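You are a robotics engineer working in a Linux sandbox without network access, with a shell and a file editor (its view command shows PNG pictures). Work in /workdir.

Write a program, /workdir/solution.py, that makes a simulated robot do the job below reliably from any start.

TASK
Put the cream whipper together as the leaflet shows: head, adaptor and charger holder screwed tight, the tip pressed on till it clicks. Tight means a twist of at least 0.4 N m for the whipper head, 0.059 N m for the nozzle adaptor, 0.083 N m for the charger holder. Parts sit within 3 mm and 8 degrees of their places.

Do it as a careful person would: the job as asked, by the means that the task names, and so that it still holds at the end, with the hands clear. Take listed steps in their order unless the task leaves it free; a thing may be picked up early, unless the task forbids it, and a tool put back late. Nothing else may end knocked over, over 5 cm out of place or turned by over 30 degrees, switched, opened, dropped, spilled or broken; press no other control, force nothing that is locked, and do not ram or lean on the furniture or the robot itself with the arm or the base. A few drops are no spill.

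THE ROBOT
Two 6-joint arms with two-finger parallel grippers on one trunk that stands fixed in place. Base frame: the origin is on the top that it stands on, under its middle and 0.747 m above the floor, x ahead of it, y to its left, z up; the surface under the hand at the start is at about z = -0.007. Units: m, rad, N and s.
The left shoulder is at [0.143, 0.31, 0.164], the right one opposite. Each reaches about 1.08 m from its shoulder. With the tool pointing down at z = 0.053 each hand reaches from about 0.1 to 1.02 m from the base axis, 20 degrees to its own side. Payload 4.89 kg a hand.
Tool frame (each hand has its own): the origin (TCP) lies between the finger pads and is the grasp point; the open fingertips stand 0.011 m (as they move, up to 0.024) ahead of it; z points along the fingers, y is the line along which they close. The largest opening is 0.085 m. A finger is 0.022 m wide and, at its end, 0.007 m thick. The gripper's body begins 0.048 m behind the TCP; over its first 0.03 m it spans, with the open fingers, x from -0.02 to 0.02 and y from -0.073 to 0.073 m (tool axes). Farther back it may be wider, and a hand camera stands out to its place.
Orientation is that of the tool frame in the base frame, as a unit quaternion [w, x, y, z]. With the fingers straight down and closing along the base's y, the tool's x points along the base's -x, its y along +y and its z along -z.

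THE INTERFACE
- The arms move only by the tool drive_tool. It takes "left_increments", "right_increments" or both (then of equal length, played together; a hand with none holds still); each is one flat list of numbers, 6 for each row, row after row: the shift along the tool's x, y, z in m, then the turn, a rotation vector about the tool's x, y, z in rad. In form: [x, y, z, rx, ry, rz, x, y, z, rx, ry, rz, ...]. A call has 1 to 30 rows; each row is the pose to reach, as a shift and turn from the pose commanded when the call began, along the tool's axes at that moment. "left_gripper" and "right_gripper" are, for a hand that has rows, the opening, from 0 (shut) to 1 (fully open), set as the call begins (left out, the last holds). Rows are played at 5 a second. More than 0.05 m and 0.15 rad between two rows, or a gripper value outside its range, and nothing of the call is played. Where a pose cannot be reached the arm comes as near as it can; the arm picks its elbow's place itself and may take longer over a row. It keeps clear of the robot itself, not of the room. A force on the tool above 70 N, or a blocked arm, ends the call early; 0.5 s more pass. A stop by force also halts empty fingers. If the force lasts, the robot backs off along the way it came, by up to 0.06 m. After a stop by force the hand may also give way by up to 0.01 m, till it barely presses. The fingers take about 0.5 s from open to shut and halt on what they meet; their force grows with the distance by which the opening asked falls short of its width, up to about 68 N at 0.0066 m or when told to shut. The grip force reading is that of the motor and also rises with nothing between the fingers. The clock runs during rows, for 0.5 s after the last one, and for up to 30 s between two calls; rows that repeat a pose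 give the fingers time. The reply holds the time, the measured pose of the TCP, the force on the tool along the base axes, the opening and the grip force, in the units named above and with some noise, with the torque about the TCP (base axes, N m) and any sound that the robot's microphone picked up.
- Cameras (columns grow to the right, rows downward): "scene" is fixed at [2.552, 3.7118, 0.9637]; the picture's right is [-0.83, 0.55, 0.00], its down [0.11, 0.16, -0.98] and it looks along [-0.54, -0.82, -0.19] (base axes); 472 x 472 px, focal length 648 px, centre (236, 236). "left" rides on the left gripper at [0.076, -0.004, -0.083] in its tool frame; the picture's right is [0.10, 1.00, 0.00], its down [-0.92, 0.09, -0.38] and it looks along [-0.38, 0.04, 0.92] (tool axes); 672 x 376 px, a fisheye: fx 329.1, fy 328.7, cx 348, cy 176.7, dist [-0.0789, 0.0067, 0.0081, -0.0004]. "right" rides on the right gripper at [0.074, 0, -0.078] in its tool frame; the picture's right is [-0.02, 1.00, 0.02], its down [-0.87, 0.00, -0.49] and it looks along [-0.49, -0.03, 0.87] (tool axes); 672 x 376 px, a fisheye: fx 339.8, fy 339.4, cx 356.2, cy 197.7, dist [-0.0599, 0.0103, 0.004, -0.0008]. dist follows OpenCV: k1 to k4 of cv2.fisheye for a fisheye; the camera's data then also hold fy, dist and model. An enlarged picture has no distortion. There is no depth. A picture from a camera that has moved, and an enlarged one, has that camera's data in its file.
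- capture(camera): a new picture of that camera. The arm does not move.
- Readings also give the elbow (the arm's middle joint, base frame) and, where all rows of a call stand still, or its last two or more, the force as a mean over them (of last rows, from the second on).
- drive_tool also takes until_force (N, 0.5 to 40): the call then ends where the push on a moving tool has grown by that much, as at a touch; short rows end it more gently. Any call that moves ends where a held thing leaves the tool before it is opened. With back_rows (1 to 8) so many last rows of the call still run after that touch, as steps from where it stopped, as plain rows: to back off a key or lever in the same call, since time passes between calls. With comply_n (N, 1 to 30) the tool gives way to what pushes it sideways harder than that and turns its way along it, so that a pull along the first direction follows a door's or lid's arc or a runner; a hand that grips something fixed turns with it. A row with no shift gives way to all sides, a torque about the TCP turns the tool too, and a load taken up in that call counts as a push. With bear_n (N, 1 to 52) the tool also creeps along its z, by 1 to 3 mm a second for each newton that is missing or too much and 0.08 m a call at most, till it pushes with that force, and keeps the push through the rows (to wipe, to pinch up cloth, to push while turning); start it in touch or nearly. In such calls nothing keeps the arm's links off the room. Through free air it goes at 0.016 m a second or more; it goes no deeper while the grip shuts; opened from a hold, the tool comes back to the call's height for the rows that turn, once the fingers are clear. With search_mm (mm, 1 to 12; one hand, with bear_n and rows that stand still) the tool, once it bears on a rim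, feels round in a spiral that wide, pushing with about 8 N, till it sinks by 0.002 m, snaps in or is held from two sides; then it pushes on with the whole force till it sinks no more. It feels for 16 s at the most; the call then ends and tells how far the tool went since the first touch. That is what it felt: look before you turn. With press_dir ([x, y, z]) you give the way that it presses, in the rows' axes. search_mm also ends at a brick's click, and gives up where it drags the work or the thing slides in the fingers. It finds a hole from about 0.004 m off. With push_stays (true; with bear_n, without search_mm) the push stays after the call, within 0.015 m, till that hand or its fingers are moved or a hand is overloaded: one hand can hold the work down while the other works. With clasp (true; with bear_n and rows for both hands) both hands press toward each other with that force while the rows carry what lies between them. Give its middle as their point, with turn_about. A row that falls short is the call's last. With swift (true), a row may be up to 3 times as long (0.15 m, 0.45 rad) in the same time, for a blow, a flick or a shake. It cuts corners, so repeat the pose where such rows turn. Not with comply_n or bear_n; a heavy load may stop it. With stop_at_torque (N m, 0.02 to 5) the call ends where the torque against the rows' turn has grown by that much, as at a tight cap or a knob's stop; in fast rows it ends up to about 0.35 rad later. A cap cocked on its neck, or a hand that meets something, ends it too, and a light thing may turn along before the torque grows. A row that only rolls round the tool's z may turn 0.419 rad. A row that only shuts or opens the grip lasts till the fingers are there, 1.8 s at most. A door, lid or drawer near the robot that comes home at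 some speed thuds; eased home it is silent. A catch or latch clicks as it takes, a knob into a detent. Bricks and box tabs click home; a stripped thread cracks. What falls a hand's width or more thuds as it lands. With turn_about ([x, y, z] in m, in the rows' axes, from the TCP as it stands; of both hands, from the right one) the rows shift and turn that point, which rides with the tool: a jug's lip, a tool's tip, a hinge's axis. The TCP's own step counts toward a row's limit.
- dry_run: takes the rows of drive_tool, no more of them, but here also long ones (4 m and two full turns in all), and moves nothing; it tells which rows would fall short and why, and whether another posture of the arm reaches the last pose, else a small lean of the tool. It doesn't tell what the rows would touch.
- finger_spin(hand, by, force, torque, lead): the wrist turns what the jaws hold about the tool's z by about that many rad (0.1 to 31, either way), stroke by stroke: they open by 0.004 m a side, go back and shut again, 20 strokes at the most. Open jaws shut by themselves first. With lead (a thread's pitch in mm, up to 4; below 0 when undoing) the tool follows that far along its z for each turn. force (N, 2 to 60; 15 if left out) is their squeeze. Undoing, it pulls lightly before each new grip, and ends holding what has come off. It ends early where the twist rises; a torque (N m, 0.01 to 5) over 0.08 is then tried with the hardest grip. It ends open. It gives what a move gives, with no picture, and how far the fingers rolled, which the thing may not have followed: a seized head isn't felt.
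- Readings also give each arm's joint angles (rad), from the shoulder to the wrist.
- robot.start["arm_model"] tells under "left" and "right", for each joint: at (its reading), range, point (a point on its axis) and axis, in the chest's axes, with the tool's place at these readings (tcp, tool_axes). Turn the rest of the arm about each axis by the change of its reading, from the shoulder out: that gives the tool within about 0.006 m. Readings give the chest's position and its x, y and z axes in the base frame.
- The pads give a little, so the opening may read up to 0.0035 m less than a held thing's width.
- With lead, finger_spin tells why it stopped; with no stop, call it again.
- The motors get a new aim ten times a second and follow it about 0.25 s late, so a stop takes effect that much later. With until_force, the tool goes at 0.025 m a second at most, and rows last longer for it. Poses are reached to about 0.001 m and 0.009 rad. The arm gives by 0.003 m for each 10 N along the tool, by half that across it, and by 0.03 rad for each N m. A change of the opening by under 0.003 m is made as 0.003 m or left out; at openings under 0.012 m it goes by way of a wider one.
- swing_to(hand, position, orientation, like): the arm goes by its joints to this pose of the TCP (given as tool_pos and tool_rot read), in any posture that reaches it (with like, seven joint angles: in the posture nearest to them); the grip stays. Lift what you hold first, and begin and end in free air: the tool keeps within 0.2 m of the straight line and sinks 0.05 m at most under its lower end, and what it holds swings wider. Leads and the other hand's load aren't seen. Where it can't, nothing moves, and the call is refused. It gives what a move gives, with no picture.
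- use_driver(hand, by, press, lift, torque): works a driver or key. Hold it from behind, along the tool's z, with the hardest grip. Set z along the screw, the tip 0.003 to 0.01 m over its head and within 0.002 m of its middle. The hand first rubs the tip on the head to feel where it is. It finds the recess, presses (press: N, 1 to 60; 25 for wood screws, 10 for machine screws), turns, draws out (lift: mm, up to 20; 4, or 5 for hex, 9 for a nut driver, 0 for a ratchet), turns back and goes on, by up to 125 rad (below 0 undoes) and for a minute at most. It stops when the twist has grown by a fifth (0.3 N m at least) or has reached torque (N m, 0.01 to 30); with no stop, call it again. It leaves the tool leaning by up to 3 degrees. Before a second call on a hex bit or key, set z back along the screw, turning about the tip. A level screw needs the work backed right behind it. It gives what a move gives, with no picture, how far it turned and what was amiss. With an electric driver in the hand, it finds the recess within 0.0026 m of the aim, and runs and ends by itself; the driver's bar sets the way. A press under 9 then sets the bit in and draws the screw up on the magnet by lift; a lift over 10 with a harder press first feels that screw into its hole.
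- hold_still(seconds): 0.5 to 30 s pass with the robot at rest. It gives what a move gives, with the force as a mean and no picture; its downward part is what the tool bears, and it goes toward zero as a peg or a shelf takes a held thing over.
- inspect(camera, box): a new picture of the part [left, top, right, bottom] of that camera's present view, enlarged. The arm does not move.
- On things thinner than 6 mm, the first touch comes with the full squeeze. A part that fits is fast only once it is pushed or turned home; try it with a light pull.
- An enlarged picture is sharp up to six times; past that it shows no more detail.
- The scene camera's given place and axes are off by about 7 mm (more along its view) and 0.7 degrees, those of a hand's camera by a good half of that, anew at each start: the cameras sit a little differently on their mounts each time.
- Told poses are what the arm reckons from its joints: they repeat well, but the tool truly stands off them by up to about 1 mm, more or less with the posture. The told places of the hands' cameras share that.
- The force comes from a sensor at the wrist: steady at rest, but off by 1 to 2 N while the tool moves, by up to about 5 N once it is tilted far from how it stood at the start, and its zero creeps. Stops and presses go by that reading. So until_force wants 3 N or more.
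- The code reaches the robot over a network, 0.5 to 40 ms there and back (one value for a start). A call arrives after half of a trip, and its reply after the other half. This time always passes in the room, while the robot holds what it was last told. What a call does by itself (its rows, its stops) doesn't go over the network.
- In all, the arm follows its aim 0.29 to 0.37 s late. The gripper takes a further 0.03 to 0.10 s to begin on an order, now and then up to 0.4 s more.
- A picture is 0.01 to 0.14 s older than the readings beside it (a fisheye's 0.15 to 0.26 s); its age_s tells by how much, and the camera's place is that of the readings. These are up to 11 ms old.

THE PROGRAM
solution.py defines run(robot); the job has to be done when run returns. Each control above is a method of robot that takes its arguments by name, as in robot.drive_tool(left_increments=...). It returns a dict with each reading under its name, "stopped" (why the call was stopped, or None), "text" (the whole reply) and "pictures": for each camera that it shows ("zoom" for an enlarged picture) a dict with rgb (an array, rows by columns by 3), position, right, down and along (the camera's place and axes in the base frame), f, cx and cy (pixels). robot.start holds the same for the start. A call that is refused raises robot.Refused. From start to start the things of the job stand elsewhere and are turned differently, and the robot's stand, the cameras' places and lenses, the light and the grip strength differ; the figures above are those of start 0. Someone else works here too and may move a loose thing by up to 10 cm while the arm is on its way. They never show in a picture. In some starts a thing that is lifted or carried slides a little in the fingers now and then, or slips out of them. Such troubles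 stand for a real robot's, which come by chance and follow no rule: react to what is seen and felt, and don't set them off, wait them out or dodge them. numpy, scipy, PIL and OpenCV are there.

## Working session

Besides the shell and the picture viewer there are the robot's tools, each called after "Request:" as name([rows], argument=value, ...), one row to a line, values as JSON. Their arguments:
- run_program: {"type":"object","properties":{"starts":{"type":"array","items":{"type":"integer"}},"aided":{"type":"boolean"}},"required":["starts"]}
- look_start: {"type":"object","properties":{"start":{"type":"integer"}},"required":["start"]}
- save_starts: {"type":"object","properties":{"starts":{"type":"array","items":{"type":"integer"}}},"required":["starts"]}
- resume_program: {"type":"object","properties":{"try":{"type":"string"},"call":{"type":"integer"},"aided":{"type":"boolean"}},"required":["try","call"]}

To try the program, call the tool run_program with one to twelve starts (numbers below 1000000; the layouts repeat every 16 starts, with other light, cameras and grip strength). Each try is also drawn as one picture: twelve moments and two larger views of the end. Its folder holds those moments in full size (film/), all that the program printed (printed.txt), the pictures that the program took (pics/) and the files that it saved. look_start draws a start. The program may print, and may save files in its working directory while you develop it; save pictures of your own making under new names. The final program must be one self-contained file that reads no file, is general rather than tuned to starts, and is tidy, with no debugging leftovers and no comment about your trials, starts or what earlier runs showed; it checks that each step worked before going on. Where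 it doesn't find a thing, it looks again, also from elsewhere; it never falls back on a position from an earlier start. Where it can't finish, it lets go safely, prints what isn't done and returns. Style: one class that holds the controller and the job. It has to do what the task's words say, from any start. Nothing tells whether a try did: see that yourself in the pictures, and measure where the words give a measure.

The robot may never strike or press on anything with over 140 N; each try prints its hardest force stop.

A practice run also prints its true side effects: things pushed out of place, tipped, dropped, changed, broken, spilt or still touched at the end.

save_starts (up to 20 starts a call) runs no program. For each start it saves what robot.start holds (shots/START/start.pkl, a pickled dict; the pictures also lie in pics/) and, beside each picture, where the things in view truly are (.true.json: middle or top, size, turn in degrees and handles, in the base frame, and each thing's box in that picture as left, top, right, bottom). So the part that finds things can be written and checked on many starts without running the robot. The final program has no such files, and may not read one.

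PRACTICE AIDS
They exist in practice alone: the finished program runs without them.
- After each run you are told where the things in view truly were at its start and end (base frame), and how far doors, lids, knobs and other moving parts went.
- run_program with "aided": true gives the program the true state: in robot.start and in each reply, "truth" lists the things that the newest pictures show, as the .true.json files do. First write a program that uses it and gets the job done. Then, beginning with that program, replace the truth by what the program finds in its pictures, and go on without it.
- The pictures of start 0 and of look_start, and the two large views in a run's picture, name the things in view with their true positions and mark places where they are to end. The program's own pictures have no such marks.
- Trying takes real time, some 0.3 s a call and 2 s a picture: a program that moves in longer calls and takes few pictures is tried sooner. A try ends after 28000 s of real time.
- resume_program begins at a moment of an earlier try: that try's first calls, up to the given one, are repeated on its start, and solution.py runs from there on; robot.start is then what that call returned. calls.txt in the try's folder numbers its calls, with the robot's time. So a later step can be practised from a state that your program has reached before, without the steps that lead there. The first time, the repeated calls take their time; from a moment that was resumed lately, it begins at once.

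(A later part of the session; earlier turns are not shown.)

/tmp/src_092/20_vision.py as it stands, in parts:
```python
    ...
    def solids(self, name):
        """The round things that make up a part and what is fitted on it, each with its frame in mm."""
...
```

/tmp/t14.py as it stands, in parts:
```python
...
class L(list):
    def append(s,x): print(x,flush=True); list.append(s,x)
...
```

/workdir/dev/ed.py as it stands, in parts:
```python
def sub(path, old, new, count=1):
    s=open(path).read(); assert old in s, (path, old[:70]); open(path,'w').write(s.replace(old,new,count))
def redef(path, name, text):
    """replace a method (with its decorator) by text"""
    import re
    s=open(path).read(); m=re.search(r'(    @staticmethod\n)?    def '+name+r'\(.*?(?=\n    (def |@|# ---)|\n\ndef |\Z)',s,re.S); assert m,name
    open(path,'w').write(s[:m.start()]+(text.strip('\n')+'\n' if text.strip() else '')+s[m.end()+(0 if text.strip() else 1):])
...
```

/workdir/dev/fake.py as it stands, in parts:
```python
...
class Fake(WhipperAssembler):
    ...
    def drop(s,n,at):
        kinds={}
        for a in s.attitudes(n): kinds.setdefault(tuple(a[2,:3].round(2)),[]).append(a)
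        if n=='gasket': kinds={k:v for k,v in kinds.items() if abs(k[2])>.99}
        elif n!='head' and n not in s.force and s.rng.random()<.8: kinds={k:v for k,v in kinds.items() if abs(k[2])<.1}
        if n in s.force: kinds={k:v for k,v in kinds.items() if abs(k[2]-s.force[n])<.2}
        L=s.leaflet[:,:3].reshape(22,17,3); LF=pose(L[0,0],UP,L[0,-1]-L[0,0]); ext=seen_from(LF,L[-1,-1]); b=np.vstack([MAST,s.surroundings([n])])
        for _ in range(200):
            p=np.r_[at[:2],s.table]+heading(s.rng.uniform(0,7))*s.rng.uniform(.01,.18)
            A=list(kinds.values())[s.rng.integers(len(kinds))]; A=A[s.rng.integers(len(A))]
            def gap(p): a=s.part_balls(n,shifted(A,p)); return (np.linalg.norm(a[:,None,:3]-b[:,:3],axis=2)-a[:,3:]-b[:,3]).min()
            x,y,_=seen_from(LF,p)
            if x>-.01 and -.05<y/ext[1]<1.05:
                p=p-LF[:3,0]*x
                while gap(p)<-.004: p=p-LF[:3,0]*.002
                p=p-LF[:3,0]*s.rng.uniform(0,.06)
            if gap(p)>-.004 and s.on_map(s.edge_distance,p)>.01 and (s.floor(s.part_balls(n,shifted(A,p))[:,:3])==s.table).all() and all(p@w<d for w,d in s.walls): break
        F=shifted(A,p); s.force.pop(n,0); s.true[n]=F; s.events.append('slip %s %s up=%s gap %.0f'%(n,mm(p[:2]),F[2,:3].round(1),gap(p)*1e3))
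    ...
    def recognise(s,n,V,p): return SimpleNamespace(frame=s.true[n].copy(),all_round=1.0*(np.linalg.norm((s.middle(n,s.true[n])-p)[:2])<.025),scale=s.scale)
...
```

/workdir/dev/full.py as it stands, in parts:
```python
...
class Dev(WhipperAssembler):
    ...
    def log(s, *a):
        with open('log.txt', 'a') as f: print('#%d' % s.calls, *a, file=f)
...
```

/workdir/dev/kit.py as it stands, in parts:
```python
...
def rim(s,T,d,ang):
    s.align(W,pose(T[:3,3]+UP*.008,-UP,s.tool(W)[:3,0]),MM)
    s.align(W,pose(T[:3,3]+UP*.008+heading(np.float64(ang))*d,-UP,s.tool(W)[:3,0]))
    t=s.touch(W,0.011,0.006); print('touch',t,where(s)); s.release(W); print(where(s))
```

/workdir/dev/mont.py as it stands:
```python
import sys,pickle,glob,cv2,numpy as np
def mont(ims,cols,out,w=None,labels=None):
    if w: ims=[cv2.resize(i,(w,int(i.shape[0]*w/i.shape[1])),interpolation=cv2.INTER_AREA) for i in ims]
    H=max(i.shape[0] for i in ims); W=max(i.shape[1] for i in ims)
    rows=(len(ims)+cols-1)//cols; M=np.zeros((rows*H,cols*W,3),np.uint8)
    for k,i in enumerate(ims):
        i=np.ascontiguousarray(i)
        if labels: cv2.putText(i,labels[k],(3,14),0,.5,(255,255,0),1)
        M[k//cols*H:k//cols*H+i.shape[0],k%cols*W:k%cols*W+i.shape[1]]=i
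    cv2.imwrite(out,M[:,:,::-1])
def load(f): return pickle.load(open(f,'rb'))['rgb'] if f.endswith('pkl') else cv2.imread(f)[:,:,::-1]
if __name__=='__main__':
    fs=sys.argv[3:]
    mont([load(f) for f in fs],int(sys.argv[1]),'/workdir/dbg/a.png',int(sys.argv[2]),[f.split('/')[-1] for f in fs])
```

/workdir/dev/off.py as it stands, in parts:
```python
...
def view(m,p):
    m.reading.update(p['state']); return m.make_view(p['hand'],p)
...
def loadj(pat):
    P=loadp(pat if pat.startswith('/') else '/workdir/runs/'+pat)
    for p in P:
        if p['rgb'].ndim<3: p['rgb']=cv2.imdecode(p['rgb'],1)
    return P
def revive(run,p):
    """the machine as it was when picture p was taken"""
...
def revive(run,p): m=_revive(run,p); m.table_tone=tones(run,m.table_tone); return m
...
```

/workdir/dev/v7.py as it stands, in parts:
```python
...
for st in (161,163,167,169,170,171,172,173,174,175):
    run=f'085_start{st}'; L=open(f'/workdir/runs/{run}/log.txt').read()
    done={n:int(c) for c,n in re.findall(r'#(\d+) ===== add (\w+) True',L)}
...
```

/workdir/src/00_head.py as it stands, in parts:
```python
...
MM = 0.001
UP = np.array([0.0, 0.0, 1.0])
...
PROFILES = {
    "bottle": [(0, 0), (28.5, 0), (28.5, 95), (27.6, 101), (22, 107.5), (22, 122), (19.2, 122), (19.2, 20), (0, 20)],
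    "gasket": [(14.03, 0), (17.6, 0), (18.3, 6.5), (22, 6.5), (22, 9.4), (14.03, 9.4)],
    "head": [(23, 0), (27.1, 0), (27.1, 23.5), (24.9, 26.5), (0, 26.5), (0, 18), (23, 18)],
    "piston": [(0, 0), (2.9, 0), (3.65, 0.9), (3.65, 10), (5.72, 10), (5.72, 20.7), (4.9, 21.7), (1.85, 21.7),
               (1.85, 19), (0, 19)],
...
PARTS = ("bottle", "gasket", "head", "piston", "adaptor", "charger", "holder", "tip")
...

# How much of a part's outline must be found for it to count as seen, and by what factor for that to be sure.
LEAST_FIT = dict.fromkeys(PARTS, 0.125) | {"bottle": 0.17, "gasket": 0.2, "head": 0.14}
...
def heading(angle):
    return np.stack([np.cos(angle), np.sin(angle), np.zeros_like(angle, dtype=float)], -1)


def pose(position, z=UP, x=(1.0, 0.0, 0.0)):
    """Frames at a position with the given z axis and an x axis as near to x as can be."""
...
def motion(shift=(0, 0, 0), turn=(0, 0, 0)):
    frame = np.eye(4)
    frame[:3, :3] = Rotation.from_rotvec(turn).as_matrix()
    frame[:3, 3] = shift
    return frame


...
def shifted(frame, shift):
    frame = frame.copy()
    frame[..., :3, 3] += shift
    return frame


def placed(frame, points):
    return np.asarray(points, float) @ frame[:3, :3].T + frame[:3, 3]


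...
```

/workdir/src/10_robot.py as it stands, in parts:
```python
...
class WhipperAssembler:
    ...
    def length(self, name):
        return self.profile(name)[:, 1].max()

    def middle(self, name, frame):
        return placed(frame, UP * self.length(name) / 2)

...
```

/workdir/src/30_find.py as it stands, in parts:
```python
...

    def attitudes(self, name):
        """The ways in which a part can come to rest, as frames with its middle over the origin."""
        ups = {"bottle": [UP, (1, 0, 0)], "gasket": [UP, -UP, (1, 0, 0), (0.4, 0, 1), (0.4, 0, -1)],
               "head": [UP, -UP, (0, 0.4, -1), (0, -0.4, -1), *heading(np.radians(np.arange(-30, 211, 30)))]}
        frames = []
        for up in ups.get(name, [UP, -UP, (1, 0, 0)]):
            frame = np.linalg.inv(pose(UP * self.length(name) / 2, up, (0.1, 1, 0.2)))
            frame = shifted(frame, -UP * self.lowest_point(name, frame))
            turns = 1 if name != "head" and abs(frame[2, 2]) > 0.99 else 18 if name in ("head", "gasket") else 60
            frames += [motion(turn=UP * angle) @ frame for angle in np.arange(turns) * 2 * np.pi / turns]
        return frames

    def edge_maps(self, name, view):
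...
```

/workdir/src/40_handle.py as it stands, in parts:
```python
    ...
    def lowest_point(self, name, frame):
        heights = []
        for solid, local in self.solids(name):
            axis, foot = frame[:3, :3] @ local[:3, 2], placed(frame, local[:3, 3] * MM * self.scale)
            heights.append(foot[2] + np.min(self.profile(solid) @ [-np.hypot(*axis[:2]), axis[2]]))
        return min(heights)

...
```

```bash
cd /workdir/dev; cat > h1.py <<'E'
exec(open('off.py').read())
run='098_start229'
P=loadj(run+'/p0339_examine_head*')+loadj(run+'/p0343_examine_head*')
m=revive(run,P[-1]); vs=[view(m,p) for p in P]
mont([v.lens['rgb'][...,:3] for v in vs],2,'/workdir/dbg/a.png',600)
from scipy.spatial import ConvexHull
ring=heading(np.arange(72)*np.pi/36); skin=[]
for solid,local in m.solids('head'):
    sec=np.array(PROFILES[solid],float)[:,None]
    skin.append(placed(local,sec[...,:1]*ring+sec[...,1:]*UP).reshape(-1,3))
skin=np.vstack(skin); H=ConvexHull(skin)
for cz in (13,16,19,22):
  for cy in (0,2,4):
    c=np.array([0.5,cy,cz])
    th,ph=np.radians(np.arange(0,181,1)),np.radians(np.arange(0,360,2))
    U=np.sin(th)[:,None,None]*heading(ph)[None]+np.cos(th)[:,None,None]*UP
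    h=-( (U.reshape(-1,3)@(skin[H.vertices]-c).T).min(1)).reshape(len(th),len(ph))
    lo=(h<=ndimage.minimum_filter(h,(5,7),mode=['nearest','wrap'])+1e-9)
    print(cz,cy,[(i,2*j,round(h[i,j],1)) for i,j in np.argwhere(lo) if 0<i<180])
E
python3 h1.py | sed 's/np.int64//g; s/np.float64//g'
```

```text
13 0 [((90), (178), (26.6)), ((90), (182), (26.6)), ((90), (332), (27.5)), ((117), (324), (29.3)), ((130), (224), (30.3)), ((133), (226), (30.4)), ((138), (230), (30.3)), ((138), (310), (30.7)), ((141), (308), (30.7)), ((146), (90), (25.3)), ((175), (126), (26.2)), ((175), (234), (26.2)), ((176), (140), (26.1)), ((176), (220), (26.1)), ((177), (180), (26.0))]
13 2 [((90), (210), (25.7)), ((90), (330), (26.5)), ((114), (216), (27.6)), ((117), (324), (28.2)), ((130), (224), (29.3)), ((133), (226), (29.3)), ((138), (230), (29.3)), ((138), (310), (29.7)), ((141), (308), (29.7)), ((142), (232), (29.2)), ((146), (90), (26.4)), ((159), (94), (27.2)), ((167), (260), (26.2)), ((175), (234), (26.1)), ((176), (140), (26.2)), ((176), (220), (26.0)), ((177), (188), (26.0))]
13 4 [((90), (210), (24.7)), ((90), (330), (25.5)), ((117), (324), (27.2)), ((130), (224), (28.2)), ((131), (316), (28.7)), ((133), (226), (28.3)), ((138), (230), (28.2)), ((138), (310), (28.7)), ((141), (308), (28.7)), ((142), (232), (28.2)), ((144), (306), (28.7)), ((146), (90), (27.5)), ((159), (94), (27.9)), ((167), (260), (25.7)), ((175), (234), (25.9)), ((176), (140), (26.3)), ((176), (220), (25.9)), ((177), (194), (26.0))]
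16 0 [((90), (178), (26.6)), ((90), (182), (26.6)), ((90), (332), (27.5)), ((115), (216), (27.4)), ((117), (324), (27.9)), ((128), (318), (28.7)), ((130), (224), (28.4)), ((131), (316), (28.8)), ((133), (226), (28.3)), ((138), (310), (28.5)), ((141), (308), (28.4)), ((146), (90), (22.8)), ((159), (94), (23.7)), ((162), (96), (23.8)), ((175), (126), (23.2)), ((175), (234), (23.2)), ((176), (140), (23.1)), ((176), (220), (23.1)), ((177), (180), (23.0))]
16 2 [((90), (210), (25.7)), ((90), (330), (26.5)), ((105), (216), (26.6)), ((115), (216), (26.3)), ((117), (324), (26.9)), ((123), (220), (27.1)), ((128), (318), (27.7)), ((130), (224), (27.3)), ((131), (316), (27.7)), ((133), (226), (27.3)), ((138), (310), (27.5)), ((141), (308), (27.4)), ((146), (90), (23.9)), ((159), (94), (24.4)), ((167), (260), (23.2)), ((175), (234), (23.1)), ((176), (140), (23.2)), ((176), (220), (23.0)), ((177), (188), (23.0))]
16 4 [((61), (324), (29.8)), ((90), (210), (24.7)), ((90), (330), (25.5)), ((105), (216), (25.5)), ((105), (324), (26.2)), ((115), (216), (25.3)), ((117), (324), (25.8)), ((123), (220), (26.0)), ((128), (318), (26.6)), ((130), (224), (26.3)), ((133), (226), (26.2)), ((133), (314), (26.7)), ((138), (230), (26.0)), ((138), (310), (26.4)), ((141), (308), (26.4)), ((142), (232), (25.9)), ((146), (90), (25.0)), ((153), (92), (25.2)), ((167), (260), (22.8)), ((175), (234), (22.9)), ((176), (140), (23.3)), ((176), (220), (22.9)), ((177), (194), (23.0))]
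19 0 [((90), (178), (26.6)), ((90), (182), (26.6)), ((90), (332), (27.5)), ((115), (216), (26.1)), ((118), (324), (26.5)), ((119), (218), (26.4)), ((121), (322), (26.7)), ((123), (220), (26.5)), ((127), (222), (26.6)), ((128), (318), (26.9)), ((130), (224), (26.5)), ((146), (90), (20.3)), ((159), (94), (20.9)), ((175), (126), (20.2)), ((175), (234), (20.2)), ((176), (140), (20.1)), ((176), (220), (20.1)), ((177), (180), (20.1))]
19 2 [((90), (210), (25.7)), ((90), (330), (26.5)), ((115), (216), (25.1)), ((118), (324), (25.5)), ((119), (218), (25.3)), ((121), (322), (25.6)), ((123), (220), (25.5)), ((127), (222), (25.5)), ((128), (318), (25.8)), ((130), (224), (25.4)), ((146), (90), (21.4)), ((153), (92), (21.7)), ((159), (94), (21.6)), ((167), (260), (20.3)), ((175), (234), (20.1)), ((176), (140), (20.2)), ((176), (220), (20.0)), ((177), (188), (20.0))]
19 4 [((54), (218), (30.8)), ((54), (322), (31.4)), ((90), (210), (24.7)), ((90), (330), (25.5)), ((95), (212), (24.8)), ((95), (328), (25.7)), ((115), (216), (24.0)), ((118), (324), (24.4)), ((121), (322), (24.6)), ((123), (220), (24.4)), ((124), (320), (24.7)), ((127), (222), (24.4)), ((128), (318), (24.8)), ((130), (224), (24.3)), ((146), (90), (22.5)), ((154), (92), (22.5)), ((167), (260), (19.9)), ((172), (250), (19.9)), ((175), (234), (19.9)), ((176), (140), (20.3)), ((176), (220), (19.9)), ((177), (194), (20.0))]
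22 0 [((90), (178), (26.6)), ((90), (182), (26.6)), ((90), (332), (27.5)), ((115), (216), (24.9)), ((118), (324), (25.1)), ((119), (218), (24.9)), ((121), (322), (25.1)), ((123), (220), (24.9)), ((125), (320), (25.2)), ((127), (222), (24.8)), ((146), (90), (17.8)), ((153), (92), (18.1)), ((159), (94), (18.1)), ((175), (126), (17.2)), ((175), (234), (17.2)), ((176), (140), (17.1)), ((176), (220), (17.1)), ((177), (180), (17.1))]
22 2 [((90), (210), (25.7)), ((90), (330), (26.5)), ((115), (216), (23.8)), ((118), (324), (24.1)), ((119), (218), (23.9)), ((121), (322), (24.1)), ((123), (220), (23.8)), ((124), (320), (24.1)), ((130), (224), (23.5)), ((146), (90), (18.9)), ((154), (92), (19.0)), ((175), (234), (17.1)), ((176), (140), (17.2)), ((176), (220), (17.0)), ((177), (188), (17.1))]
22 4 [((90), (210), (24.7)), ((90), (330), (25.5)), ((115), (216), (22.7)), ((118), (324), (23.0)), ((119), (218), (22.8)), ((121), (322), (23.0)), ((123), (220), (22.8)), ((124), (320), (23.0)), ((146), (90), (20.0)), ((167), (260), (16.9)), ((174), (242), (17.0)), ((175), (234), (16.9)), ((176), (140), (17.3)), ((176), (220), (16.9)), ((177), (194), (17.0))]
```

View /workdir/dbg/a.png

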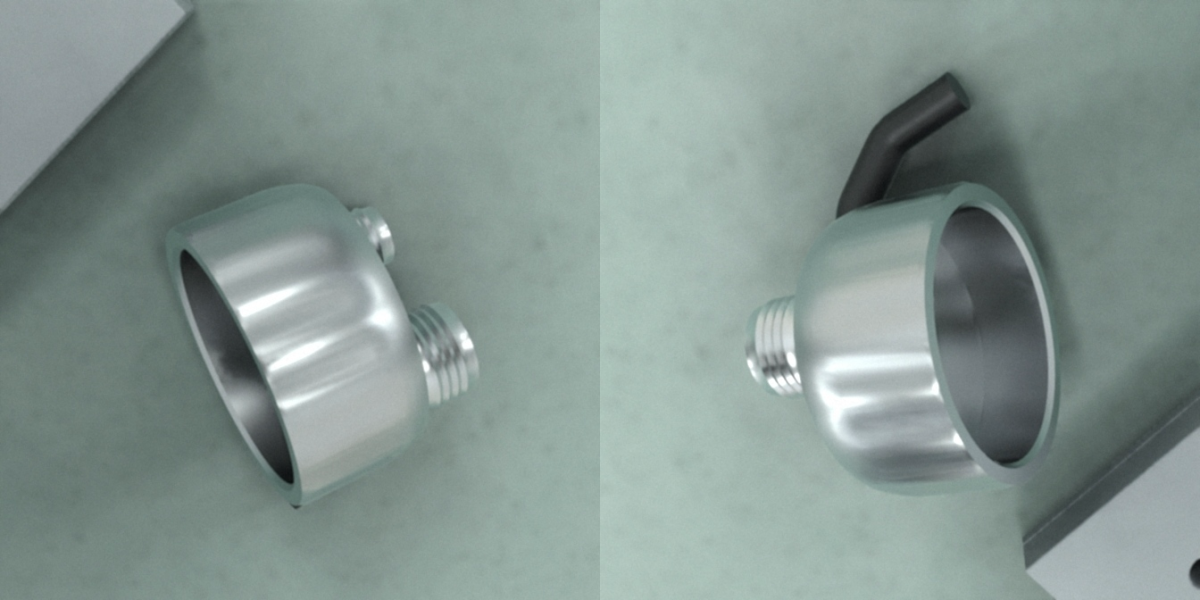

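```bash
cd /workdir/dev; cp -r ../src /tmp/src_098; cat u3.py; cat ed.py; cat ../src/10_robot.py
```

```text
import sys; part=int(sys.argv[1]); sys.argv=sys.argv[:1]
exec(open('/workdir/dev/fake.py').read())
ATTEMPTS=3
for i in range(part,6,2):
    for n in PARTS[1:]:
        for z in (-1,1):
            if z==1 and n in('bottle','gasket','head','piston','charger'): continue
            case(ALL[(i*5+3)%len(ALL)],n,100+i,{n:z})
def sub(path, old, new, count=1):
    s=open(path).read(); assert old in s, (path, old[:70]); open(path,'w').write(s.replace(old,new,count))
def redef(path, name, text):
    """replace a method (with its decorator) by text"""
    import re
    s=open(path).read(); m=re.search(r'(    @staticmethod\n)?    def '+name+r'\(.*?(?=\n    (def |@|# ---)|\n\ndef |\Z)',s,re.S); assert m,name
    open(path,'w').write(s[:m.start()]+(text.strip('\n')+'\n' if text.strip() else '')+s[m.end()+(0 if text.strip() else 1):])
H,R,V,F,A,C,J=('/workdir/src/'+n+'.py' for n in ('00_head','10_robot','20_vision','30_find','40_handle','45_act','50_job'))
MAST = np.vstack([beads((0, 0, 0), (0, 0, 0.03), 0.057), beads((0, 0, 0.08), (-0.09, 0, 0.1), 0.048),
                  beads((-0.04, 0, 0.1), (-0.13, 0, 0.85), 0.042)])


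class WhipperAssembler:
    """The controller and the job."""

    def __init__(self, robot):
        self.robot = robot
        self.reading = dict(robot.start)
        self.held = {hand: None for hand in HANDS}
        self.worker = self.helper = self.hold = self.site = None
        self.parts, self.last_seen = {}, {}
        self.fitted = {"bottle": np.eye(4)}
        self.random = np.random.default_rng(0)
        self.variety = 0.0
        self.clicked = False
        self.scale = 1.05
        self.table = -0.005
        self.edge_distance = np.zeros(MAP.shape[:2])
        self.walls = []
        self.leaflet = np.zeros((0, 4))
        self.clutter = np.zeros((0, 4))
        self.lens, self.told_mount, self.mount, self.table_tone = {}, {}, {}, {}
        self.sections = {name: self.section(profile) for name, profile in PROFILES.items()}
        for hand in HANDS:
            picture = robot.start["pictures"].get(hand) or self.call("capture", camera=hand)["pictures"][hand]
            self.lens[hand] = {key: picture[key] for key in ("f", "fy", "cx", "cy", "dist") if key in picture}
            camera = pose(picture["position"], picture["along"], picture["right"])
            self.told_mount[hand] = self.mount[hand] = np.linalg.inv(self.tool(hand)) @ camera

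    # ------------------------------------------------------------------ readings and plain moves

    def call(self, control, **arguments):
        reply = getattr(self.robot, control)(**arguments)
        self.reading.update(reply)
        self.clicked |= "snap" in reply["text"] or "click" in reply["text"]
        return reply

    def tool(self, hand):
        turn = Rotation.from_quat(np.roll(self.reading[hand + "_tool_rot"], -1))
        return motion(self.reading[hand + "_tool_pos"], turn.as_rotvec())

    def joints(self, hand):
        return np.delete(self.reading[hand + "_joint angles"], 2)

    def width(self, hand):
        return self.reading[hand + "_grip_width"]

    def twist(self, hand):
        return self.reading[hand + "_ft_torque"][2]

    def free_hands(self):
        return [hand for hand in HANDS if not self.held[hand]]

    @staticmethod
    def roll_left(hand, q):
        """How far a wrist can still turn clockwise."""
        return JOINT_HIGH[5] - q[..., 5] * MIRROR[hand][1]

    def drive(self, hand, rows, opening=None, **options):
        options[hand + "_increments"] = np.round(rows, 6).ravel().tolist()
        if opening is not None:
            options[hand + "_gripper"] = float(np.clip(opening / OPEN, 0, 1))
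        return self.call("drive_tool", **options)

    def set_jaws(self, hand, opening):
        self.drive(hand, np.zeros((1, 6)), opening)

    def rest(self):
        self.call("hold_still", seconds=0.5)

    def slide(self, hand, goal, speed=0.1, **options):
        """Moves the tool along a straight line."""
        step = step_between(self.tool(hand), goal)
        count = max(np.linalg.norm(step[:3]) * 5 / speed, np.linalg.norm(step[3:]) / 0.13)
        count = int(np.clip(np.ceil(count), 1, 30))
        return self.drive(hand, np.outer(np.arange(1, count + 1) / count, step), **options)

    def lower(self, hand, distance, speed=0.1, **options):
        return self.slide(hand, shifted(self.tool(hand), -UP * distance), speed, **options)

    def withdraw(self, hand, shift):
        """Moves an empty hand away and tells whether it got there; a call ends where the fingers part from a thing."""
        goal = shifted(self.tool(hand), shift)
        if self.slide(hand, goal)["stopped"]:
            self.slide(hand, goal)
        return np.linalg.norm((goal - self.tool(hand))[:3, 3]) < 5 * MM

    def touch(self, hand, distance, speed=0.012):
        """Lowers the tool until it meets something; tells whether it did."""
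        return bool(self.lower(hand, distance, speed, until_force=4)["stopped"])

    def press(self, hand, force, rows=8, **options):
        """Bears straight down."""
        way = (-UP @ self.tool(hand)[:3, :3]).tolist()
        return self.drive(hand, np.zeros((rows, 6)), bear_n=force, press_dir=way, **options)

    def align(self, hand, goal, tolerance=0.35 * MM):
        """Moves along a straight line and takes out what the arm leaves over sideways."""
        if self.slide(hand, goal)["stopped"] or np.linalg.norm((goal - self.tool(hand))[:3, 3]) > 3 * MM:
            raise RuntimeError(f"the {hand} hand did not get there")
        for _ in range(6):
            tool = self.tool(hand)
            miss = (goal - tool)[:3, 3] * [1, 1, 0]
            if np.linalg.norm(miss) < tolerance:
                break
            self.drive(hand, [np.r_[0.7 * miss @ tool[:3, :3], 0, 0, 0]] * 2)
            tolerance += 0.04 * MM

    def turn(self, hand, centre, angle, sink=0.0, **options):
        """Turns the tool clockwise about the vertical through a point."""
        tool = self.tool(hand)
        down, count = -UP @ tool[:3, :3], int(np.ceil(abs(angle) / 0.1))
        rows = np.outer(np.arange(1, count + 1) / count, np.r_[down * sink, down * angle])
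        return self.drive(hand, rows, turn_about=seen_from(tool, centre).tolist(), **options)

    def roll(self, hand, angle, opening=None):
        """Turns the wrist clockwise."""
        count = int(np.ceil(abs(angle) / 0.4))
        return self.drive(hand, np.outer(np.arange(1, count + 1) / count, (0, 0, 0, 0, 0, angle)), opening)

    def follow(self, hand, route):
        """Plays a finely sampled route of joint angles as rows."""
        frames = self.skeleton(hand, route)[0]
        steps = step_between(frames[:-1], frames[1:])
        effort = np.max([np.linalg.norm(steps[:, :3], axis=1) / 0.04, np.linalg.norm(steps[:, 3:], axis=1) / 0.11,
                         np.abs(np.diff(route, axis=0)).max(1) / 0.15], axis=0)
        effort = np.concatenate([[0], np.cumsum(effort + 1e-9)])
        marks = np.linspace(0, effort[-1], int(np.ceil(effort[-1])) + 1)[1:]
        route = np.column_stack([np.interp(marks, effort, q) for q in route.T])
        route[:, 4] = np.copysign(np.maximum(np.abs(route[:, 4]), 0.025), route[:, 4])
        frames = self.skeleton(hand, route)[0]
        for first in range(0, len(frames), 18):
            chunk = frames[first:first + 18]
            reply = self.drive(hand, step_between(self.tool(hand), chunk))
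            if reply["stopped"] or np.linalg.norm(self.tool(hand)[:3, 3] - chunk[-1, :3, 3]) > 0.008:
                raise RuntimeError(f"the {hand} arm did not get through")
        if np.abs(self.joints(hand) - route[-1]).max() > 0.2:
            raise RuntimeError(f"the {hand} arm took another posture")

    # ------------------------------------------------------------------ the arms' geometry

    @staticmethod
    def skeleton(hand, q):
        """Tool frames and links (start, end, radius that the arms keep clear) for rows of joint angles."""
        q = np.atleast_2d(q)
        ahead, side = heading(q[:, 0]), heading(q[:, 0] + np.pi / 2)

        def leaning(angle):
            return np.sin(angle)[:, None] * ahead + np.cos(angle)[:, None] * UP

        pitch = q[:, 1] + q[:, 2] - q[:, 3]
        shoulder = np.tile(SHOULDER, (len(q), 1))
        elbow = shoulder + UPPER_ARM * leaning(q[:, 1])
        wrist = elbow + FOREARM * leaning(q[:, 1] + q[:, 2])
        link = leaning(pitch + np.pi / 2)
        knuckle = wrist + WRIST_SIDE * side
        centre = knuckle + WRIST_LINK * link
        z = np.sin(q[:, 4:5]) * leaning(pitch + np.pi) + np.cos(q[:, 4:5]) * side
        x = -link * np.cos(q[:, 5:]) - np.cross(z, link) * np.sin(q[:, 5:])
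        links = [(shoulder - 0.13 * UP, shoulder, 0.1),
                 (shoulder + 0.04 * side, shoulder + 0.15 * side, 0.088),
                 (shoulder + 0.15 * side, elbow + 0.15 * side, 0.076),
                 (elbow + 0.02 * side, elbow + 0.16 * side, 0.095),
                 (elbow + 0.007 * side, wrist + 0.007 * side, 0.058),
                 (wrist - 0.005 * side, wrist + 0.08 * side, 0.064),
                 (knuckle - 0.022 * link, centre, 0.042),
                 (centre - 0.022 * z, centre + 0.12 * z, 0.042)]
        mirror = MIRROR[hand]
        frames = pose((centre + HAND_LENGTH * z) * mirror, z * mirror, x * mirror)
        return frames, [(a * mirror, b * mirror, radius) for a, b, radius in links]

    @staticmethod
    def solve(hand, frames, flip=1):
        """Joint angles for tool frames, with the wrist flipped if flip is -1; NaN where they are hard to reach."""
        frames = np.reshape(frames, (-1, 4, 4))
        x, z, position = (frames[:, :3, column] * MIRROR[hand] for column in (0, 2, 3))
        centre = position - HAND_LENGTH * z - SHOULDER
        radius = np.hypot(centre[:, 0], centre[:, 1])
        with np.errstate(invalid="ignore"):
            base = np.arctan2(centre[:, 1], centre[:, 0]) - np.arcsin(WRIST_SIDE / radius)
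            ahead, side = heading(base), heading(base + np.pi / 2)
            pitch = np.arctan2(-flip * np.sum(z * ahead, 1), -flip * z[:, 2])
            link = np.cos(pitch)[:, None] * ahead - np.sin(pitch)[:, None] * UP
            wrist = centre - WRIST_LINK * link
            out, up = np.sum(wrist * ahead, 1), wrist[:, 2]
            elbow = np.arccos((out ** 2 + up ** 2 - UPPER_ARM ** 2 - FOREARM ** 2) / (2 * UPPER_ARM * FOREARM))
            lift = np.arctan2(out, up) - np.arctan2(FOREARM * np.sin(elbow), UPPER_ARM + FOREARM * np.cos(elbow))
            roll = np.arctan2(-np.sum(x * np.cross(z, link), 1), -np.sum(x * link, 1))
            q = np.column_stack([base, lift, elbow, lift + elbow - pitch, np.arccos(np.sum(z * side, 1)), roll])
            q[~(np.all((q >= JOINT_LOW) & (q <= JOINT_HIGH), 1) & (radius > 0.17))] = np.nan
        q[:, 4] *= flip
        return q

    @staticmethod
    def fingertip(opening):
        """How far the fingertips stand ahead of the tool's origin."""
        return np.sqrt(0.0572 ** 2 - (opening / 2 - 0.0055) ** 2) - 0.0323

    def hand_boxes(self, hand, opening, closed=None):
        """The hand as boxes (low corner, high corner), with the fingers anywhere from opening to closed."""
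        opening = min(opening, OPEN)
        closed = opening if closed is None else closed
        inner, outer = closed / 2, opening / 2
        near, far = self.fingertip(opening), self.fingertip(closed)
        finger = np.array([[(-0.011, inner, near - 0.038), (0.011, outer + 0.0075, far)],
                           [(-0.008, inner, near - 0.038), (0.008, outer + 0.014, far - 0.004)],
                           [(-0.0135, inner, near - 0.055), (0.0135, outer + 0.031, far - 0.041)],
                           [(-0.0195, inner + 0.003, near - 0.065), (0.0195, outer + 0.016, far - 0.038)]])
        twin = np.sort(finger * [1, -1, 1], axis=1)
        camera = placed(self.mount[hand], (0, 0, -0.016))
        body = [[(-0.02, -0.074, -0.1), (0.02, 0.074, -0.048)],
                [(-0.038, -0.044, -0.13), (0.038, 0.044, -0.1)],
                [(-0.056, -0.018, -0.124), (-0.03, 0.018, -0.085)],
                [camera - 0.018, camera + 0.018]]
        return np.concatenate([finger, twin, body])

    def arm_balls(self, hand, q=None, opening=None):
        frames, links = self.skeleton(hand, self.joints(hand) if q is None else q)
        balls = [beads(a[0], b[0], radius + 0.008) for a, b, radius in links]
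        for low, high in self.hand_boxes(hand, self.width(hand) if opening is None else opening):
            radius = min(0.012, np.min(high - low) / 2)
            axes = [np.linspace(a + radius, b - radius, int((b - a) / 0.02) + 1) for a, b in zip(low, high)]
            points = placed(frames[0], grid(*axes))
            balls.append(np.column_stack([points, np.full(len(points), radius + 0.004)]))
        return np.vstack(balls)

    def profile(self, name):
        return np.array(PROFILES[name]) * MM * self.scale

    def radius(self, name):
        return self.profile(name)[:, 0].max()

    def length(self, name):
        return self.profile(name)[:, 1].max()

    def middle(self, name, frame):
        return placed(frame, UP * self.length(name) / 2)

    def part_balls(self, name, frame):
        radius, length = self.radius(name), self.length(name)
        if radius < 0.018:
            balls = beads(UP * radius * 0.5, UP * (length - radius * 0.6), radius * 1.05)
        else:
            small = min(length / 2, 0.01)
            heights = np.linspace(small, length - small, int(length / 0.012) + 1)
            radii = np.where(heights > 0.108 * self.scale, self.radius("gasket"), radius) - small
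            ring = heading(np.arange(14) * np.pi / 7)
            balls = np.array([(*(r * way + h * UP), small * 1.1) for r, h in zip(radii, heights) for way in ring])
        if name == "head":
            extras = [beads(a, b, 5) for a, b in zip(LEVER, LEVER[1:])]
            extras += [(PORTS["valve port"], 0, 33, 7), (PORTS["gas port"], 0, 30, 9.5)]
            balls = np.vstack([balls, np.vstack(extras) * MM * self.scale])
        return np.column_stack([placed(frame, balls[:, :3]), balls[:, 3]])

    def surroundings(self, without=()):
        """Balls that fill all that stands on the table, but for the robot and the named parts."""
        carried = [grip.name for grip in self.held.values() if grip and grip.carried]
        balls = [self.leaflet, self.clutter]
        balls += [self.part_balls(name, frame) for name, frame in self.parts.items()
                  if name not in without and name not in carried]
        return np.vstack(balls)

    def obstacles(self, hand, without=()):
        return np.vstack([self.surroundings(without), self.arm_balls(OTHER[hand])])

    def floor(self, points):
        """The height of the table, or of an arm's foot plate, under points."""
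        ahead, aside = points[..., 0] - SHOULDER[0], np.abs(points[..., 1]) + SHOULDER[1]
        return self.table + 0.012 * (np.maximum(np.abs(ahead), np.abs(aside)) < 0.093)

    def clearance(self, hand, q, balls, opening=None, closed=None, load=None, table_slack=0.0):
        """The room that is left round an arm for each row of joint angles, up to 0.05 m; below 0 it touches."""
        q = np.atleast_2d(q)
        result = np.full(len(q), -1.0)
        valid = ~np.isnan(q[:, 0])
        if not valid.any():
            return result
        frames, links = self.skeleton(hand, q[valid])
        boxes = self.hand_boxes(hand, self.width(hand) if opening is None else opening, closed)
        balls = np.vstack([MAST, balls])
        centres, radii = balls[:, :3], balls[:, 3]
        squares = np.sum(centres ** 2, 1)

        def to_base(points):
            return np.einsum("nij,kj->nki", frames[:, :3, :3], points) + frames[:, None, :3, 3]

        def squared_distance(a):
            return np.maximum(squares - 2 * a @ centres.T + np.sum(a * a, 1)[:, None], 0)

        corners = np.vstack([grid(*box.T) for box in boxes])
        slack, corners = table_slack * (corners[:, 2] > 0), to_base(corners)
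        gaps = [np.full(len(frames), 0.05), (corners[..., 2] - self.floor(corners) + slack).min(1)]
        gaps += [distance - (corners @ normal).max(1) for normal, distance in self.walls]
        for a, b, radius in links[1:]:
            span = np.linalg.norm(b[0] - a[0])
            along = (b - a) @ centres.T / span - np.sum(a * (b - a), 1)[:, None] / span
            nearest = np.clip(along, 0, span)
            distance = np.sqrt(np.maximum(squared_distance(a) - nearest * (2 * along - nearest), 0))
            distance[:, :len(MAST)] += max(radius - THICKEST, 0)
            gaps.append((distance - radii).min(1) - radius - 0.006)
            gaps.append(np.minimum(a[:, 2], b[:, 2]) - radius - self.table - 0.015)
            gaps += [d - np.maximum(a @ normal, b @ normal) - min(radius, THICKEST) for normal, d in self.walls]
        outer = np.concatenate([corners] + [np.stack([a, (a + b) / 2, b], 1) for a, b, _ in links[5:]], 1)
        padding = np.r_[np.full(corners.shape[1], 0.004), np.full(9, 0.045)]
        for index, (a, b, radius) in enumerate(links[:5]):
            count = corners.shape[1] if index == 4 else len(padding)
            offset, span = outer[:, :count] - a[:, None], (b - a)[:, None]
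            part = np.clip(np.sum(offset * span, 2) / np.sum(span * span, 2), 0, 1)
            gaps.append((np.linalg.norm(offset - part[..., None] * span, axis=2) - padding[:count]).min(1) - radius)
        gap = np.min(gaps, 0)
        rows, near = np.nonzero(squared_distance(to_base([(0.02, 0, -0.06)])[:, 0]) < (radii + 0.15) ** 2)
        local = np.einsum("nji,nj->ni", frames[rows, :3, :3], centres[near] - frames[rows, :3, 3])
        for low, high in boxes:
            np.minimum.at(gap, rows, np.linalg.norm(local - np.clip(local, low, high), axis=1) - radii[near])
        if load is not None:
            for point, radius in zip(to_base(load[:, :3]).transpose(1, 0, 2), load[:, 3]):
                gap = np.minimum(gap, (np.sqrt(squared_distance(point)) - radii).min(1) - radius)
                gap = np.minimum(gap, point[:, 2] - radius - self.floor(point) + table_slack)
        result[valid] = gap
        return result

    def load(self, hand):
        grip = self.held[hand]
        return self.part_balls(grip.name, grip.frame) if grip else None

    # ------------------------------------------------------------------ routes

    @staticmethod
    def joint_line(a, b):
        return np.linspace(a, b, int(np.max(np.abs(b - a) * JOINT_WEIGHT) / 0.025) + 2)

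    def straight_line(self, hand, q, shift):
        steps = np.linspace(0, 1, int(np.linalg.norm(shift) / 0.012) + 2)[1:, None] * shift
        frames = shifted(np.tile(self.skeleton(hand, q)[0], (len(steps), 1, 1)), steps)
        return np.vstack([q, self.solve(hand, frames, np.sign(q[4]))])

    @staticmethod
    def outreach(q):
        """How far a wrist is ahead of its shoulder."""
        lift, elbow, wrist = q.T[1:4]
        return UPPER_ARM * np.sin(lift) + FOREARM * np.sin(lift + elbow) + WRIST_LINK * np.cos(lift + elbow - wrist)

    def trackable(self, q):
        """Whether the arm keeps to a route of joint angles when it is given the tool's poses."""
        out, change = self.outreach(q), np.abs(q[-1] - q[0])
        return out.min() >= min(0.11, out[0]) and (np.abs(q[:, 4]).min() > 0.15 or change[4] > 0.4 * change.max())

    def waypoints(self, a, b, count):
        """Postures scattered round the way from a to b, some near it and some far off."""
        spread = np.linspace(0.3, 2, count)[:, None] * [0.5, 0.4, 0.5, 0.3, 0.4, 0.6]
        offsets = self.random.normal(size=(count, 6)) * spread
        offsets[:, 3] += offsets[:, 1] + offsets[:, 2]
        q = a + (b - a) * np.clip(self.random.uniform(-0.3, 1.3, (count, 6)), 0, 1) + offsets
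        unflipped = np.where(np.arange(6) == 4, np.abs(q), q)
        return q[np.all((unflipped > JOINT_LOW) & (unflipped < JOINT_HIGH), 1)]

    def shortest_way(self, starts, goals, between, passable):
        """The indices of a start and a goal, and the shortest passable route from one to the other; or None."""
        nodes = np.vstack([starts, goals, between])
        costs = np.linalg.norm((nodes[:, None] - nodes) * JOINT_WEIGHT, axis=2) + 0.2
        first, ends = np.arange(len(starts)), np.arange(len(goals)) + len(starts)
        costs[first] += costs[0, first, None]
        costs[:, ends] += costs[ends[0], ends]
        for _ in range(600):
            totals, previous, _ = dijkstra(costs, indices=first, min_only=True, return_predecessors=True)
            path = [ends[np.argmin(totals[ends])]]
            if np.isinf(totals[path[0]]):
                break
            while previous[path[0]] >= 0:
                path.insert(0, previous[path[0]])
            lines = {(a, b): self.joint_line(nodes[a], nodes[b]) for a, b in zip(path, path[1:])}
            blocked = [edge for edge, line in lines.items() if not passable(line)]
            if not blocked:
                return path[0], path[-1] - len(starts), np.vstack(list(lines.values()))
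            costs[tuple(np.transpose(blocked))] = np.inf
        return None

    def plan(self, hand, start, goal, balls, low=False):
        """A free route between two postures: up, across and down; None if there is none."""
        load = self.load(hand)
        heights = self.skeleton(hand, [start, goal])[0][:, 2, 3]
        room = self.clearance(hand, [start, goal], balls, load=load)
        if room[1] < 0:
            return None

        def legs(end):
            lowest = heights.min() if low else max(heights.min(), self.table + 0.17)
            found = {}
            for rise in lowest - heights[end] + np.array([0, 0.05, 0.1, 0.16, 0.24, 0.34]):
                line = self.straight_line(hand, (start, goal)[end], UP * max(rise, 0))
                free = self.clearance(hand, line, balls, load=load) >= min(room[end], wanted / 2) - MM
                count = max(np.argmin(np.append(free, False)), 1)
                found.setdefault(count, line[:count])
            return list(found.values())

        def passable(line):
            if not self.trackable(line):
                return False
            if self.clearance(hand, line[::5], balls, load=load).min() < min(room[0], 0) - MM:
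                return False
            gap = self.clearance(hand, line, balls, load=load)
            ramp = np.arange(len(gap)) * 0.0005 - 0.002
            return np.all(gap >= np.minimum(wanted, np.minimum(gap[0] + ramp, gap[-1] + ramp[::-1])))

        stages = [(0.04, 30)] * (self.variety > 0) + [(0.02, 0)] + [(0.008, 0)] * low + [(0.02, 150), (0.008, 300)]
        for wanted, count in stages + [(0.002, 100)] * (self.variety > 0.1):
            ups, downs = legs(0), legs(1)
            between = self.waypoints(ups[-1][-1], downs[-1][-1], count)
            between = between[self.clearance(hand, between, balls, load=load) > wanted]
            way = self.shortest_way([up[-1] for up in ups], [down[-1] for down in downs], between, passable)
            if way:
                return np.vstack([ups[way[0]], way[2], downs[way[1]][::-1]])
        return None

    def travel(self, hand, goal, low=False):
        """Takes the arm to a tool frame or to joint angles; False if no free route leads there."""
        goal = self.solve(hand, goal)[0] if np.ndim(goal) == 2 else goal
        route = None if np.isnan(goal[0]) else self.plan(hand, self.joints(hand), goal, self.obstacles(hand), low)
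        if route is not None:
            self.follow(hand, route)
        return route is not None

    def go(self, hand, goal, low=False):
        if not self.travel(hand, goal, low):
            raise RuntimeError(f"the {hand} arm found no free way")

    def unfold(self, hand):
        """Swings an arm that reaches backwards over its shoulder up into a posture from which routes can start."""
        q = self.joints(hand)
        if self.outreach(q) < 0 or q[2] < 0:
            q[1:5] = DRAWN_UP
            goal = self.skeleton(hand, q)[0][0]
            orientation = np.roll(Rotation.from_matrix(goal[:3, :3]).as_quat(), 1)
            self.call("swing_to", hand=hand, position=goal[:3, 3].tolist(), orientation=orientation.tolist(),
                      like=np.insert(q, 2, 0).tolist())

    def parking(self, hand, point=MIDDLE):
        """A posture with the arm drawn up and turned away from a point where the other one works."""
        postures = np.array([(base, *DRAWN_UP, 0.0) for base in np.linspace(-1.5, 1.2, 10)])
        column = beads(np.r_[point[:2], 0], np.r_[point[:2], 0.4], 0.15)
        merit = (10 * np.minimum(self.clearance(hand, postures, self.surroundings(), OPEN), 0.03)
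                 + self.clearance(hand, postures, column, OPEN) - 0.02 * np.abs(postures[:, 0] + 0.3))
        return postures[np.argmax(merit)]

    def park(self, hand, point=MIDDLE):
        """Takes an idle arm out of the way, after the other one if that bars its way."""
        posture, other = self.parking(hand, point), OTHER[hand]
        if self.held[hand] or np.abs(self.joints(hand) - posture).max() < 0.03 or self.travel(hand, posture):
            return
        if not self.held[other] and self.travel(other, self.parking(other)):
            self.travel(hand, posture)

    def standing_by(self, hand, point=MIDDLE):
        """Balls that fill an arm as it stands while the other one works at a point."""
        return self.arm_balls(hand, None if self.held[hand] else self.parking(hand, point))
```

```bash
cd /workdir/dev; cat > e.py <<'E'
exec(open('ed.py').read())
sub(H,'''# How much of a part's outline must be found''','''# How parts can come to rest: where the vertical then lies in a part's frame, as tilt and bearing in degrees.
RESTS = dict.fromkeys(PARTS, [(0, 0), (180, 0), (90, 0)]) | {
    "bottle": [(0, 0), (90, 0)],
    "gasket": [(0, 0), (180, 0), (90, 0), (22, 0), (158, 0)],
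    "head": [(0, 0), (180, 0), (164, 270), (159, 90), (146, 90), (132, 226), (132, 314), (113, 216), (113, 324),
             *((90, bearing) for bearing in range(-30, 211, 30))],
}

# How much of a part's outline must be found''')
redef(F,'attitudes','''
    def attitudes(self, name):
        """The ways in which a part can come to rest, as frames with its middle over the origin."""
        frames = []
        for tilt, bearing in np.radians(RESTS[name]):
            up = np.sin(tilt) * heading(bearing) + np.cos(tilt) * UP
            frame = np.linalg.inv(pose(UP * self.length(name) / 2, up, (0.1, 1, 0.2)))
            frame = shifted(frame, -UP * self.lowest_point(name, frame))
            turns = 1 if name != "head" and abs(frame[2, 2]) > 0.99 else 18 if name in ("head", "gasket") else 60
            frames += [motion(turn=UP * angle) @ frame for angle in np.arange(turns) * 2 * np.pi / turns]
        return frames
''')
E
python3 e.py
cat > h2.py <<'E'
exec(open('off.py').read())
import re
for run in sys.argv[1:]:
    L=[l for l in open(f'/workdir/runs/{run}/log.txt') if ' examine head' in l]
    fs=sorted(glob.glob(f'/workdir/runs/{run}/p*_examine_head*')); cs=[int(re.findall(r'p(\d+)_ex',f)[0]) for f in fs]
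    for l in L:
        c=int(l.split()[0][1:]); pt=np.array(re.findall(r'\((.*?)\)',l)[0].split(),float)*MM
        if c not in cs: continue
        i=cs.index(c); P=loadj(fs[i-1])+loadj(fs[i]); t=P[1]['truth']['head']
        if np.hypot(*(pt-t['centre'])[:2])>.04: continue
        m=revive(run,P[-1]); vs=[view(m,p) for p in P]; t0=time.time()
        f=m.recognise('head',vs,pt); u=f.frame[2,:3]
        print(run,c,'q %.2f x%d'%(f.quality,10*f.all_round/LEAST_FIT['head']),'tilt %.0f/%d brg %.0f'%(np.degrees(np.arccos(u[2])),t['tilt'],np.degrees(np.arctan2(u[1],u[0]))%360),(1e3*(m.middle('head',f.frame)-pt)).round(0),'%.0fs'%(time.time()-t0),'was',l.split()[6],flush=True)
E
python3 h2.py 098_start229 > /tmp/a.txt & python3 h2.py 098_start230 098_start232 098_start233 098_start227; wait; cat /tmp/a.txt
```

```text
098_start230 113 q 0.37 x25 tilt 0/0 brg 0 [-0. -1. 14.] 24s was x34
098_start230 339 q 0.49 x32 tilt 177/177 brg 217 [ 1.  1. 27.] 23s was x29
098_start230 389 q 0.48 x32 tilt 176/177 brg 214 [ 0. -4. 27.] 23s was x22
098_start230 437 q 0.49 x32 tilt 177/177 brg 215 [ 2. -0. 27.] 23s was x28
098_start230 463 q 0.07 x4 tilt 159/177 brg 90 [-11.   6.  28.] 23s was x0
098_start230 486 q 0.51 x32 tilt 177/177 brg 212 [ 1.  1. 27.] 23s was x29
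098_start230 536 q 0.50 x33 tilt 177/177 brg 213 [-0.  0. 27.] 23s was x30
098_start230 574 q 0.33 x21 tilt 0/0 brg 0 [-0.  2. 14.] 24s was x22
098_start230 626 q 0.45 x30 tilt 164/164 brg 263 [-8.  1. 28.] 22s was x29
098_start230 654 q 0.09 x5 tilt 90/0 brg 60 [ 6. 23. 29.] 22s was x0
098_start230 679 q 0.43 x29 tilt 0/0 brg 0 [ 1.  1. 14.] 23s was x28
098_start232 104 q 0.37 x25 tilt 0/0 brg 0 [-1. -0. 14.] 24s was x24
098_start232 299 q 0.42 x28 tilt 176/177 brg 164 [-1. -2. 28.] 23s was x28
098_start232 348 q 0.39 x25 tilt 165/164 brg 262 [ 3.  8. 28.] 22s was x25
098_start232 374 q 0.39 x27 tilt 0/0 brg 0 [ 6.  4. 14.] 23s was x25
098_start233 109 q 0.39 x27 tilt 0/0 brg 0 [-2. -2. 13.] 23s was x28
098_start233 347 q 0.36 x24 tilt 0/0 brg 0 [-1.  1. 13.] 24s was x28
098_start233 373 q 0.34 x22 tilt 0/0 brg 0 [ 0. -0. 13.] 24s was x26
098_start227 105 q 0.35 x24 tilt 0/0 brg 0 [-2. -0. 13.] 24s was x24
098_start227 272 q 0.38 x26 tilt 0/0 brg 0 [-0. -0. 13.] 25s was x27
098_start229 111 q 0.42 x29 tilt 0/0 brg 180 [ 1. -1. 14.] 24s was x27
098_start229 343 q 0.28 x18 tilt 113/112 brg 324 [ 2. -2. 30.] 23s was x0
098_start229 394 q 0.39 x21 tilt 113/112 brg 326 [ 2. -6. 30.] 23s was x0
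098_start229 424 q 0.39 x23 tilt 113/112 brg 325 [ 4.  5. 30.] 23s was x0
098_start229 492 q 0.38 x23 tilt 112/112 brg 326 [-8.  5. 30.] 23s was x0
098_start229 542 q 0.36 x20 tilt 112/112 brg 325 [ 2. -3. 30.] 23s was x0
098_start229 603 q 0.30 x17 tilt 112/112 brg 325 [ 2. -5. 30.] 23s was x0
098_start229 646 q 0.40 x24 tilt 112/112 brg 326 [ 4.  5. 30.] 23s was x0
098_start229 716 q 0.37 x23 tilt 112/112 brg 325 [-10.  11.  30.] 22s was x0
098_start229 761 q 0.30 x17 tilt 112/112 brg 326 [ 1. -3. 30.] 23s was x0
098_start229 818 q 0.26 x14 tilt 113/112 brg 324 [ 2. -7. 30.] 22s was x10
098_start229 839 q 0.29 x17 tilt 112/112 brg 325 [-2.  4. 30.] 23s was x0
098_start229 875 q 0.37 x21 tilt 112/112 brg 326 [ 1. -4. 30.] 22s was x0
098_start229 937 q 0.34 x20 tilt 112/112 brg 325 [ 2. -5. 30.] 22s was x0
098_start229 979 q 0.37 x21 tilt 112/112 brg 326 [ 5.  8. 30.] 23s was x0
098_start229 1065 q 0.36 x22 tilt 112/112 brg 325 [-10.   9.  30.] 23s was x0
098_start229 1084 q 0.31 x18 tilt 113/112 brg 325 [-2.  4. 30.] 23s was x0
098_start229 1124 q 0.35 x22 tilt 112/112 brg 325 [ 1. -4. 30.] 22s was x0
098_start229 1173 q 0.40 x23 tilt 112/112 brg 326 [ 1. -5. 30.] 24s was x0
098_start229 1205 q 0.26 x12 tilt 113/112 brg 324 [ 3.  5. 30.] 23s was x11
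098_start229 1244 q 0.32 x18 tilt 112/112 brg 326 [-3.  3. 30.] 15s was x0
098_start229 1288 q 0.31 x16 tilt 111/112 brg 323 [ 1. -3. 30.] 11s was x10
098_start229 1363 q 0.27 x14 tilt 113/112 brg 324 [-2.  4. 30.] 11s was x0
098_start229 1406 q 0.24 x11 tilt 113/112 brg 324 [ 1. -4. 30.] 11s was x0
098_start229 1456 q 0.30 x18 tilt 113/112 brg 324 [ 2. -7. 30.] 11s was x0
098_start229 1502 q 0.34 x20 tilt 112/112 brg 325 [-6. -5. 30.] 11s was x0
098_start229 1548 q 0.31 x17 tilt 113/112 brg 324 [ 3.  7. 30.] 11s was x0
```

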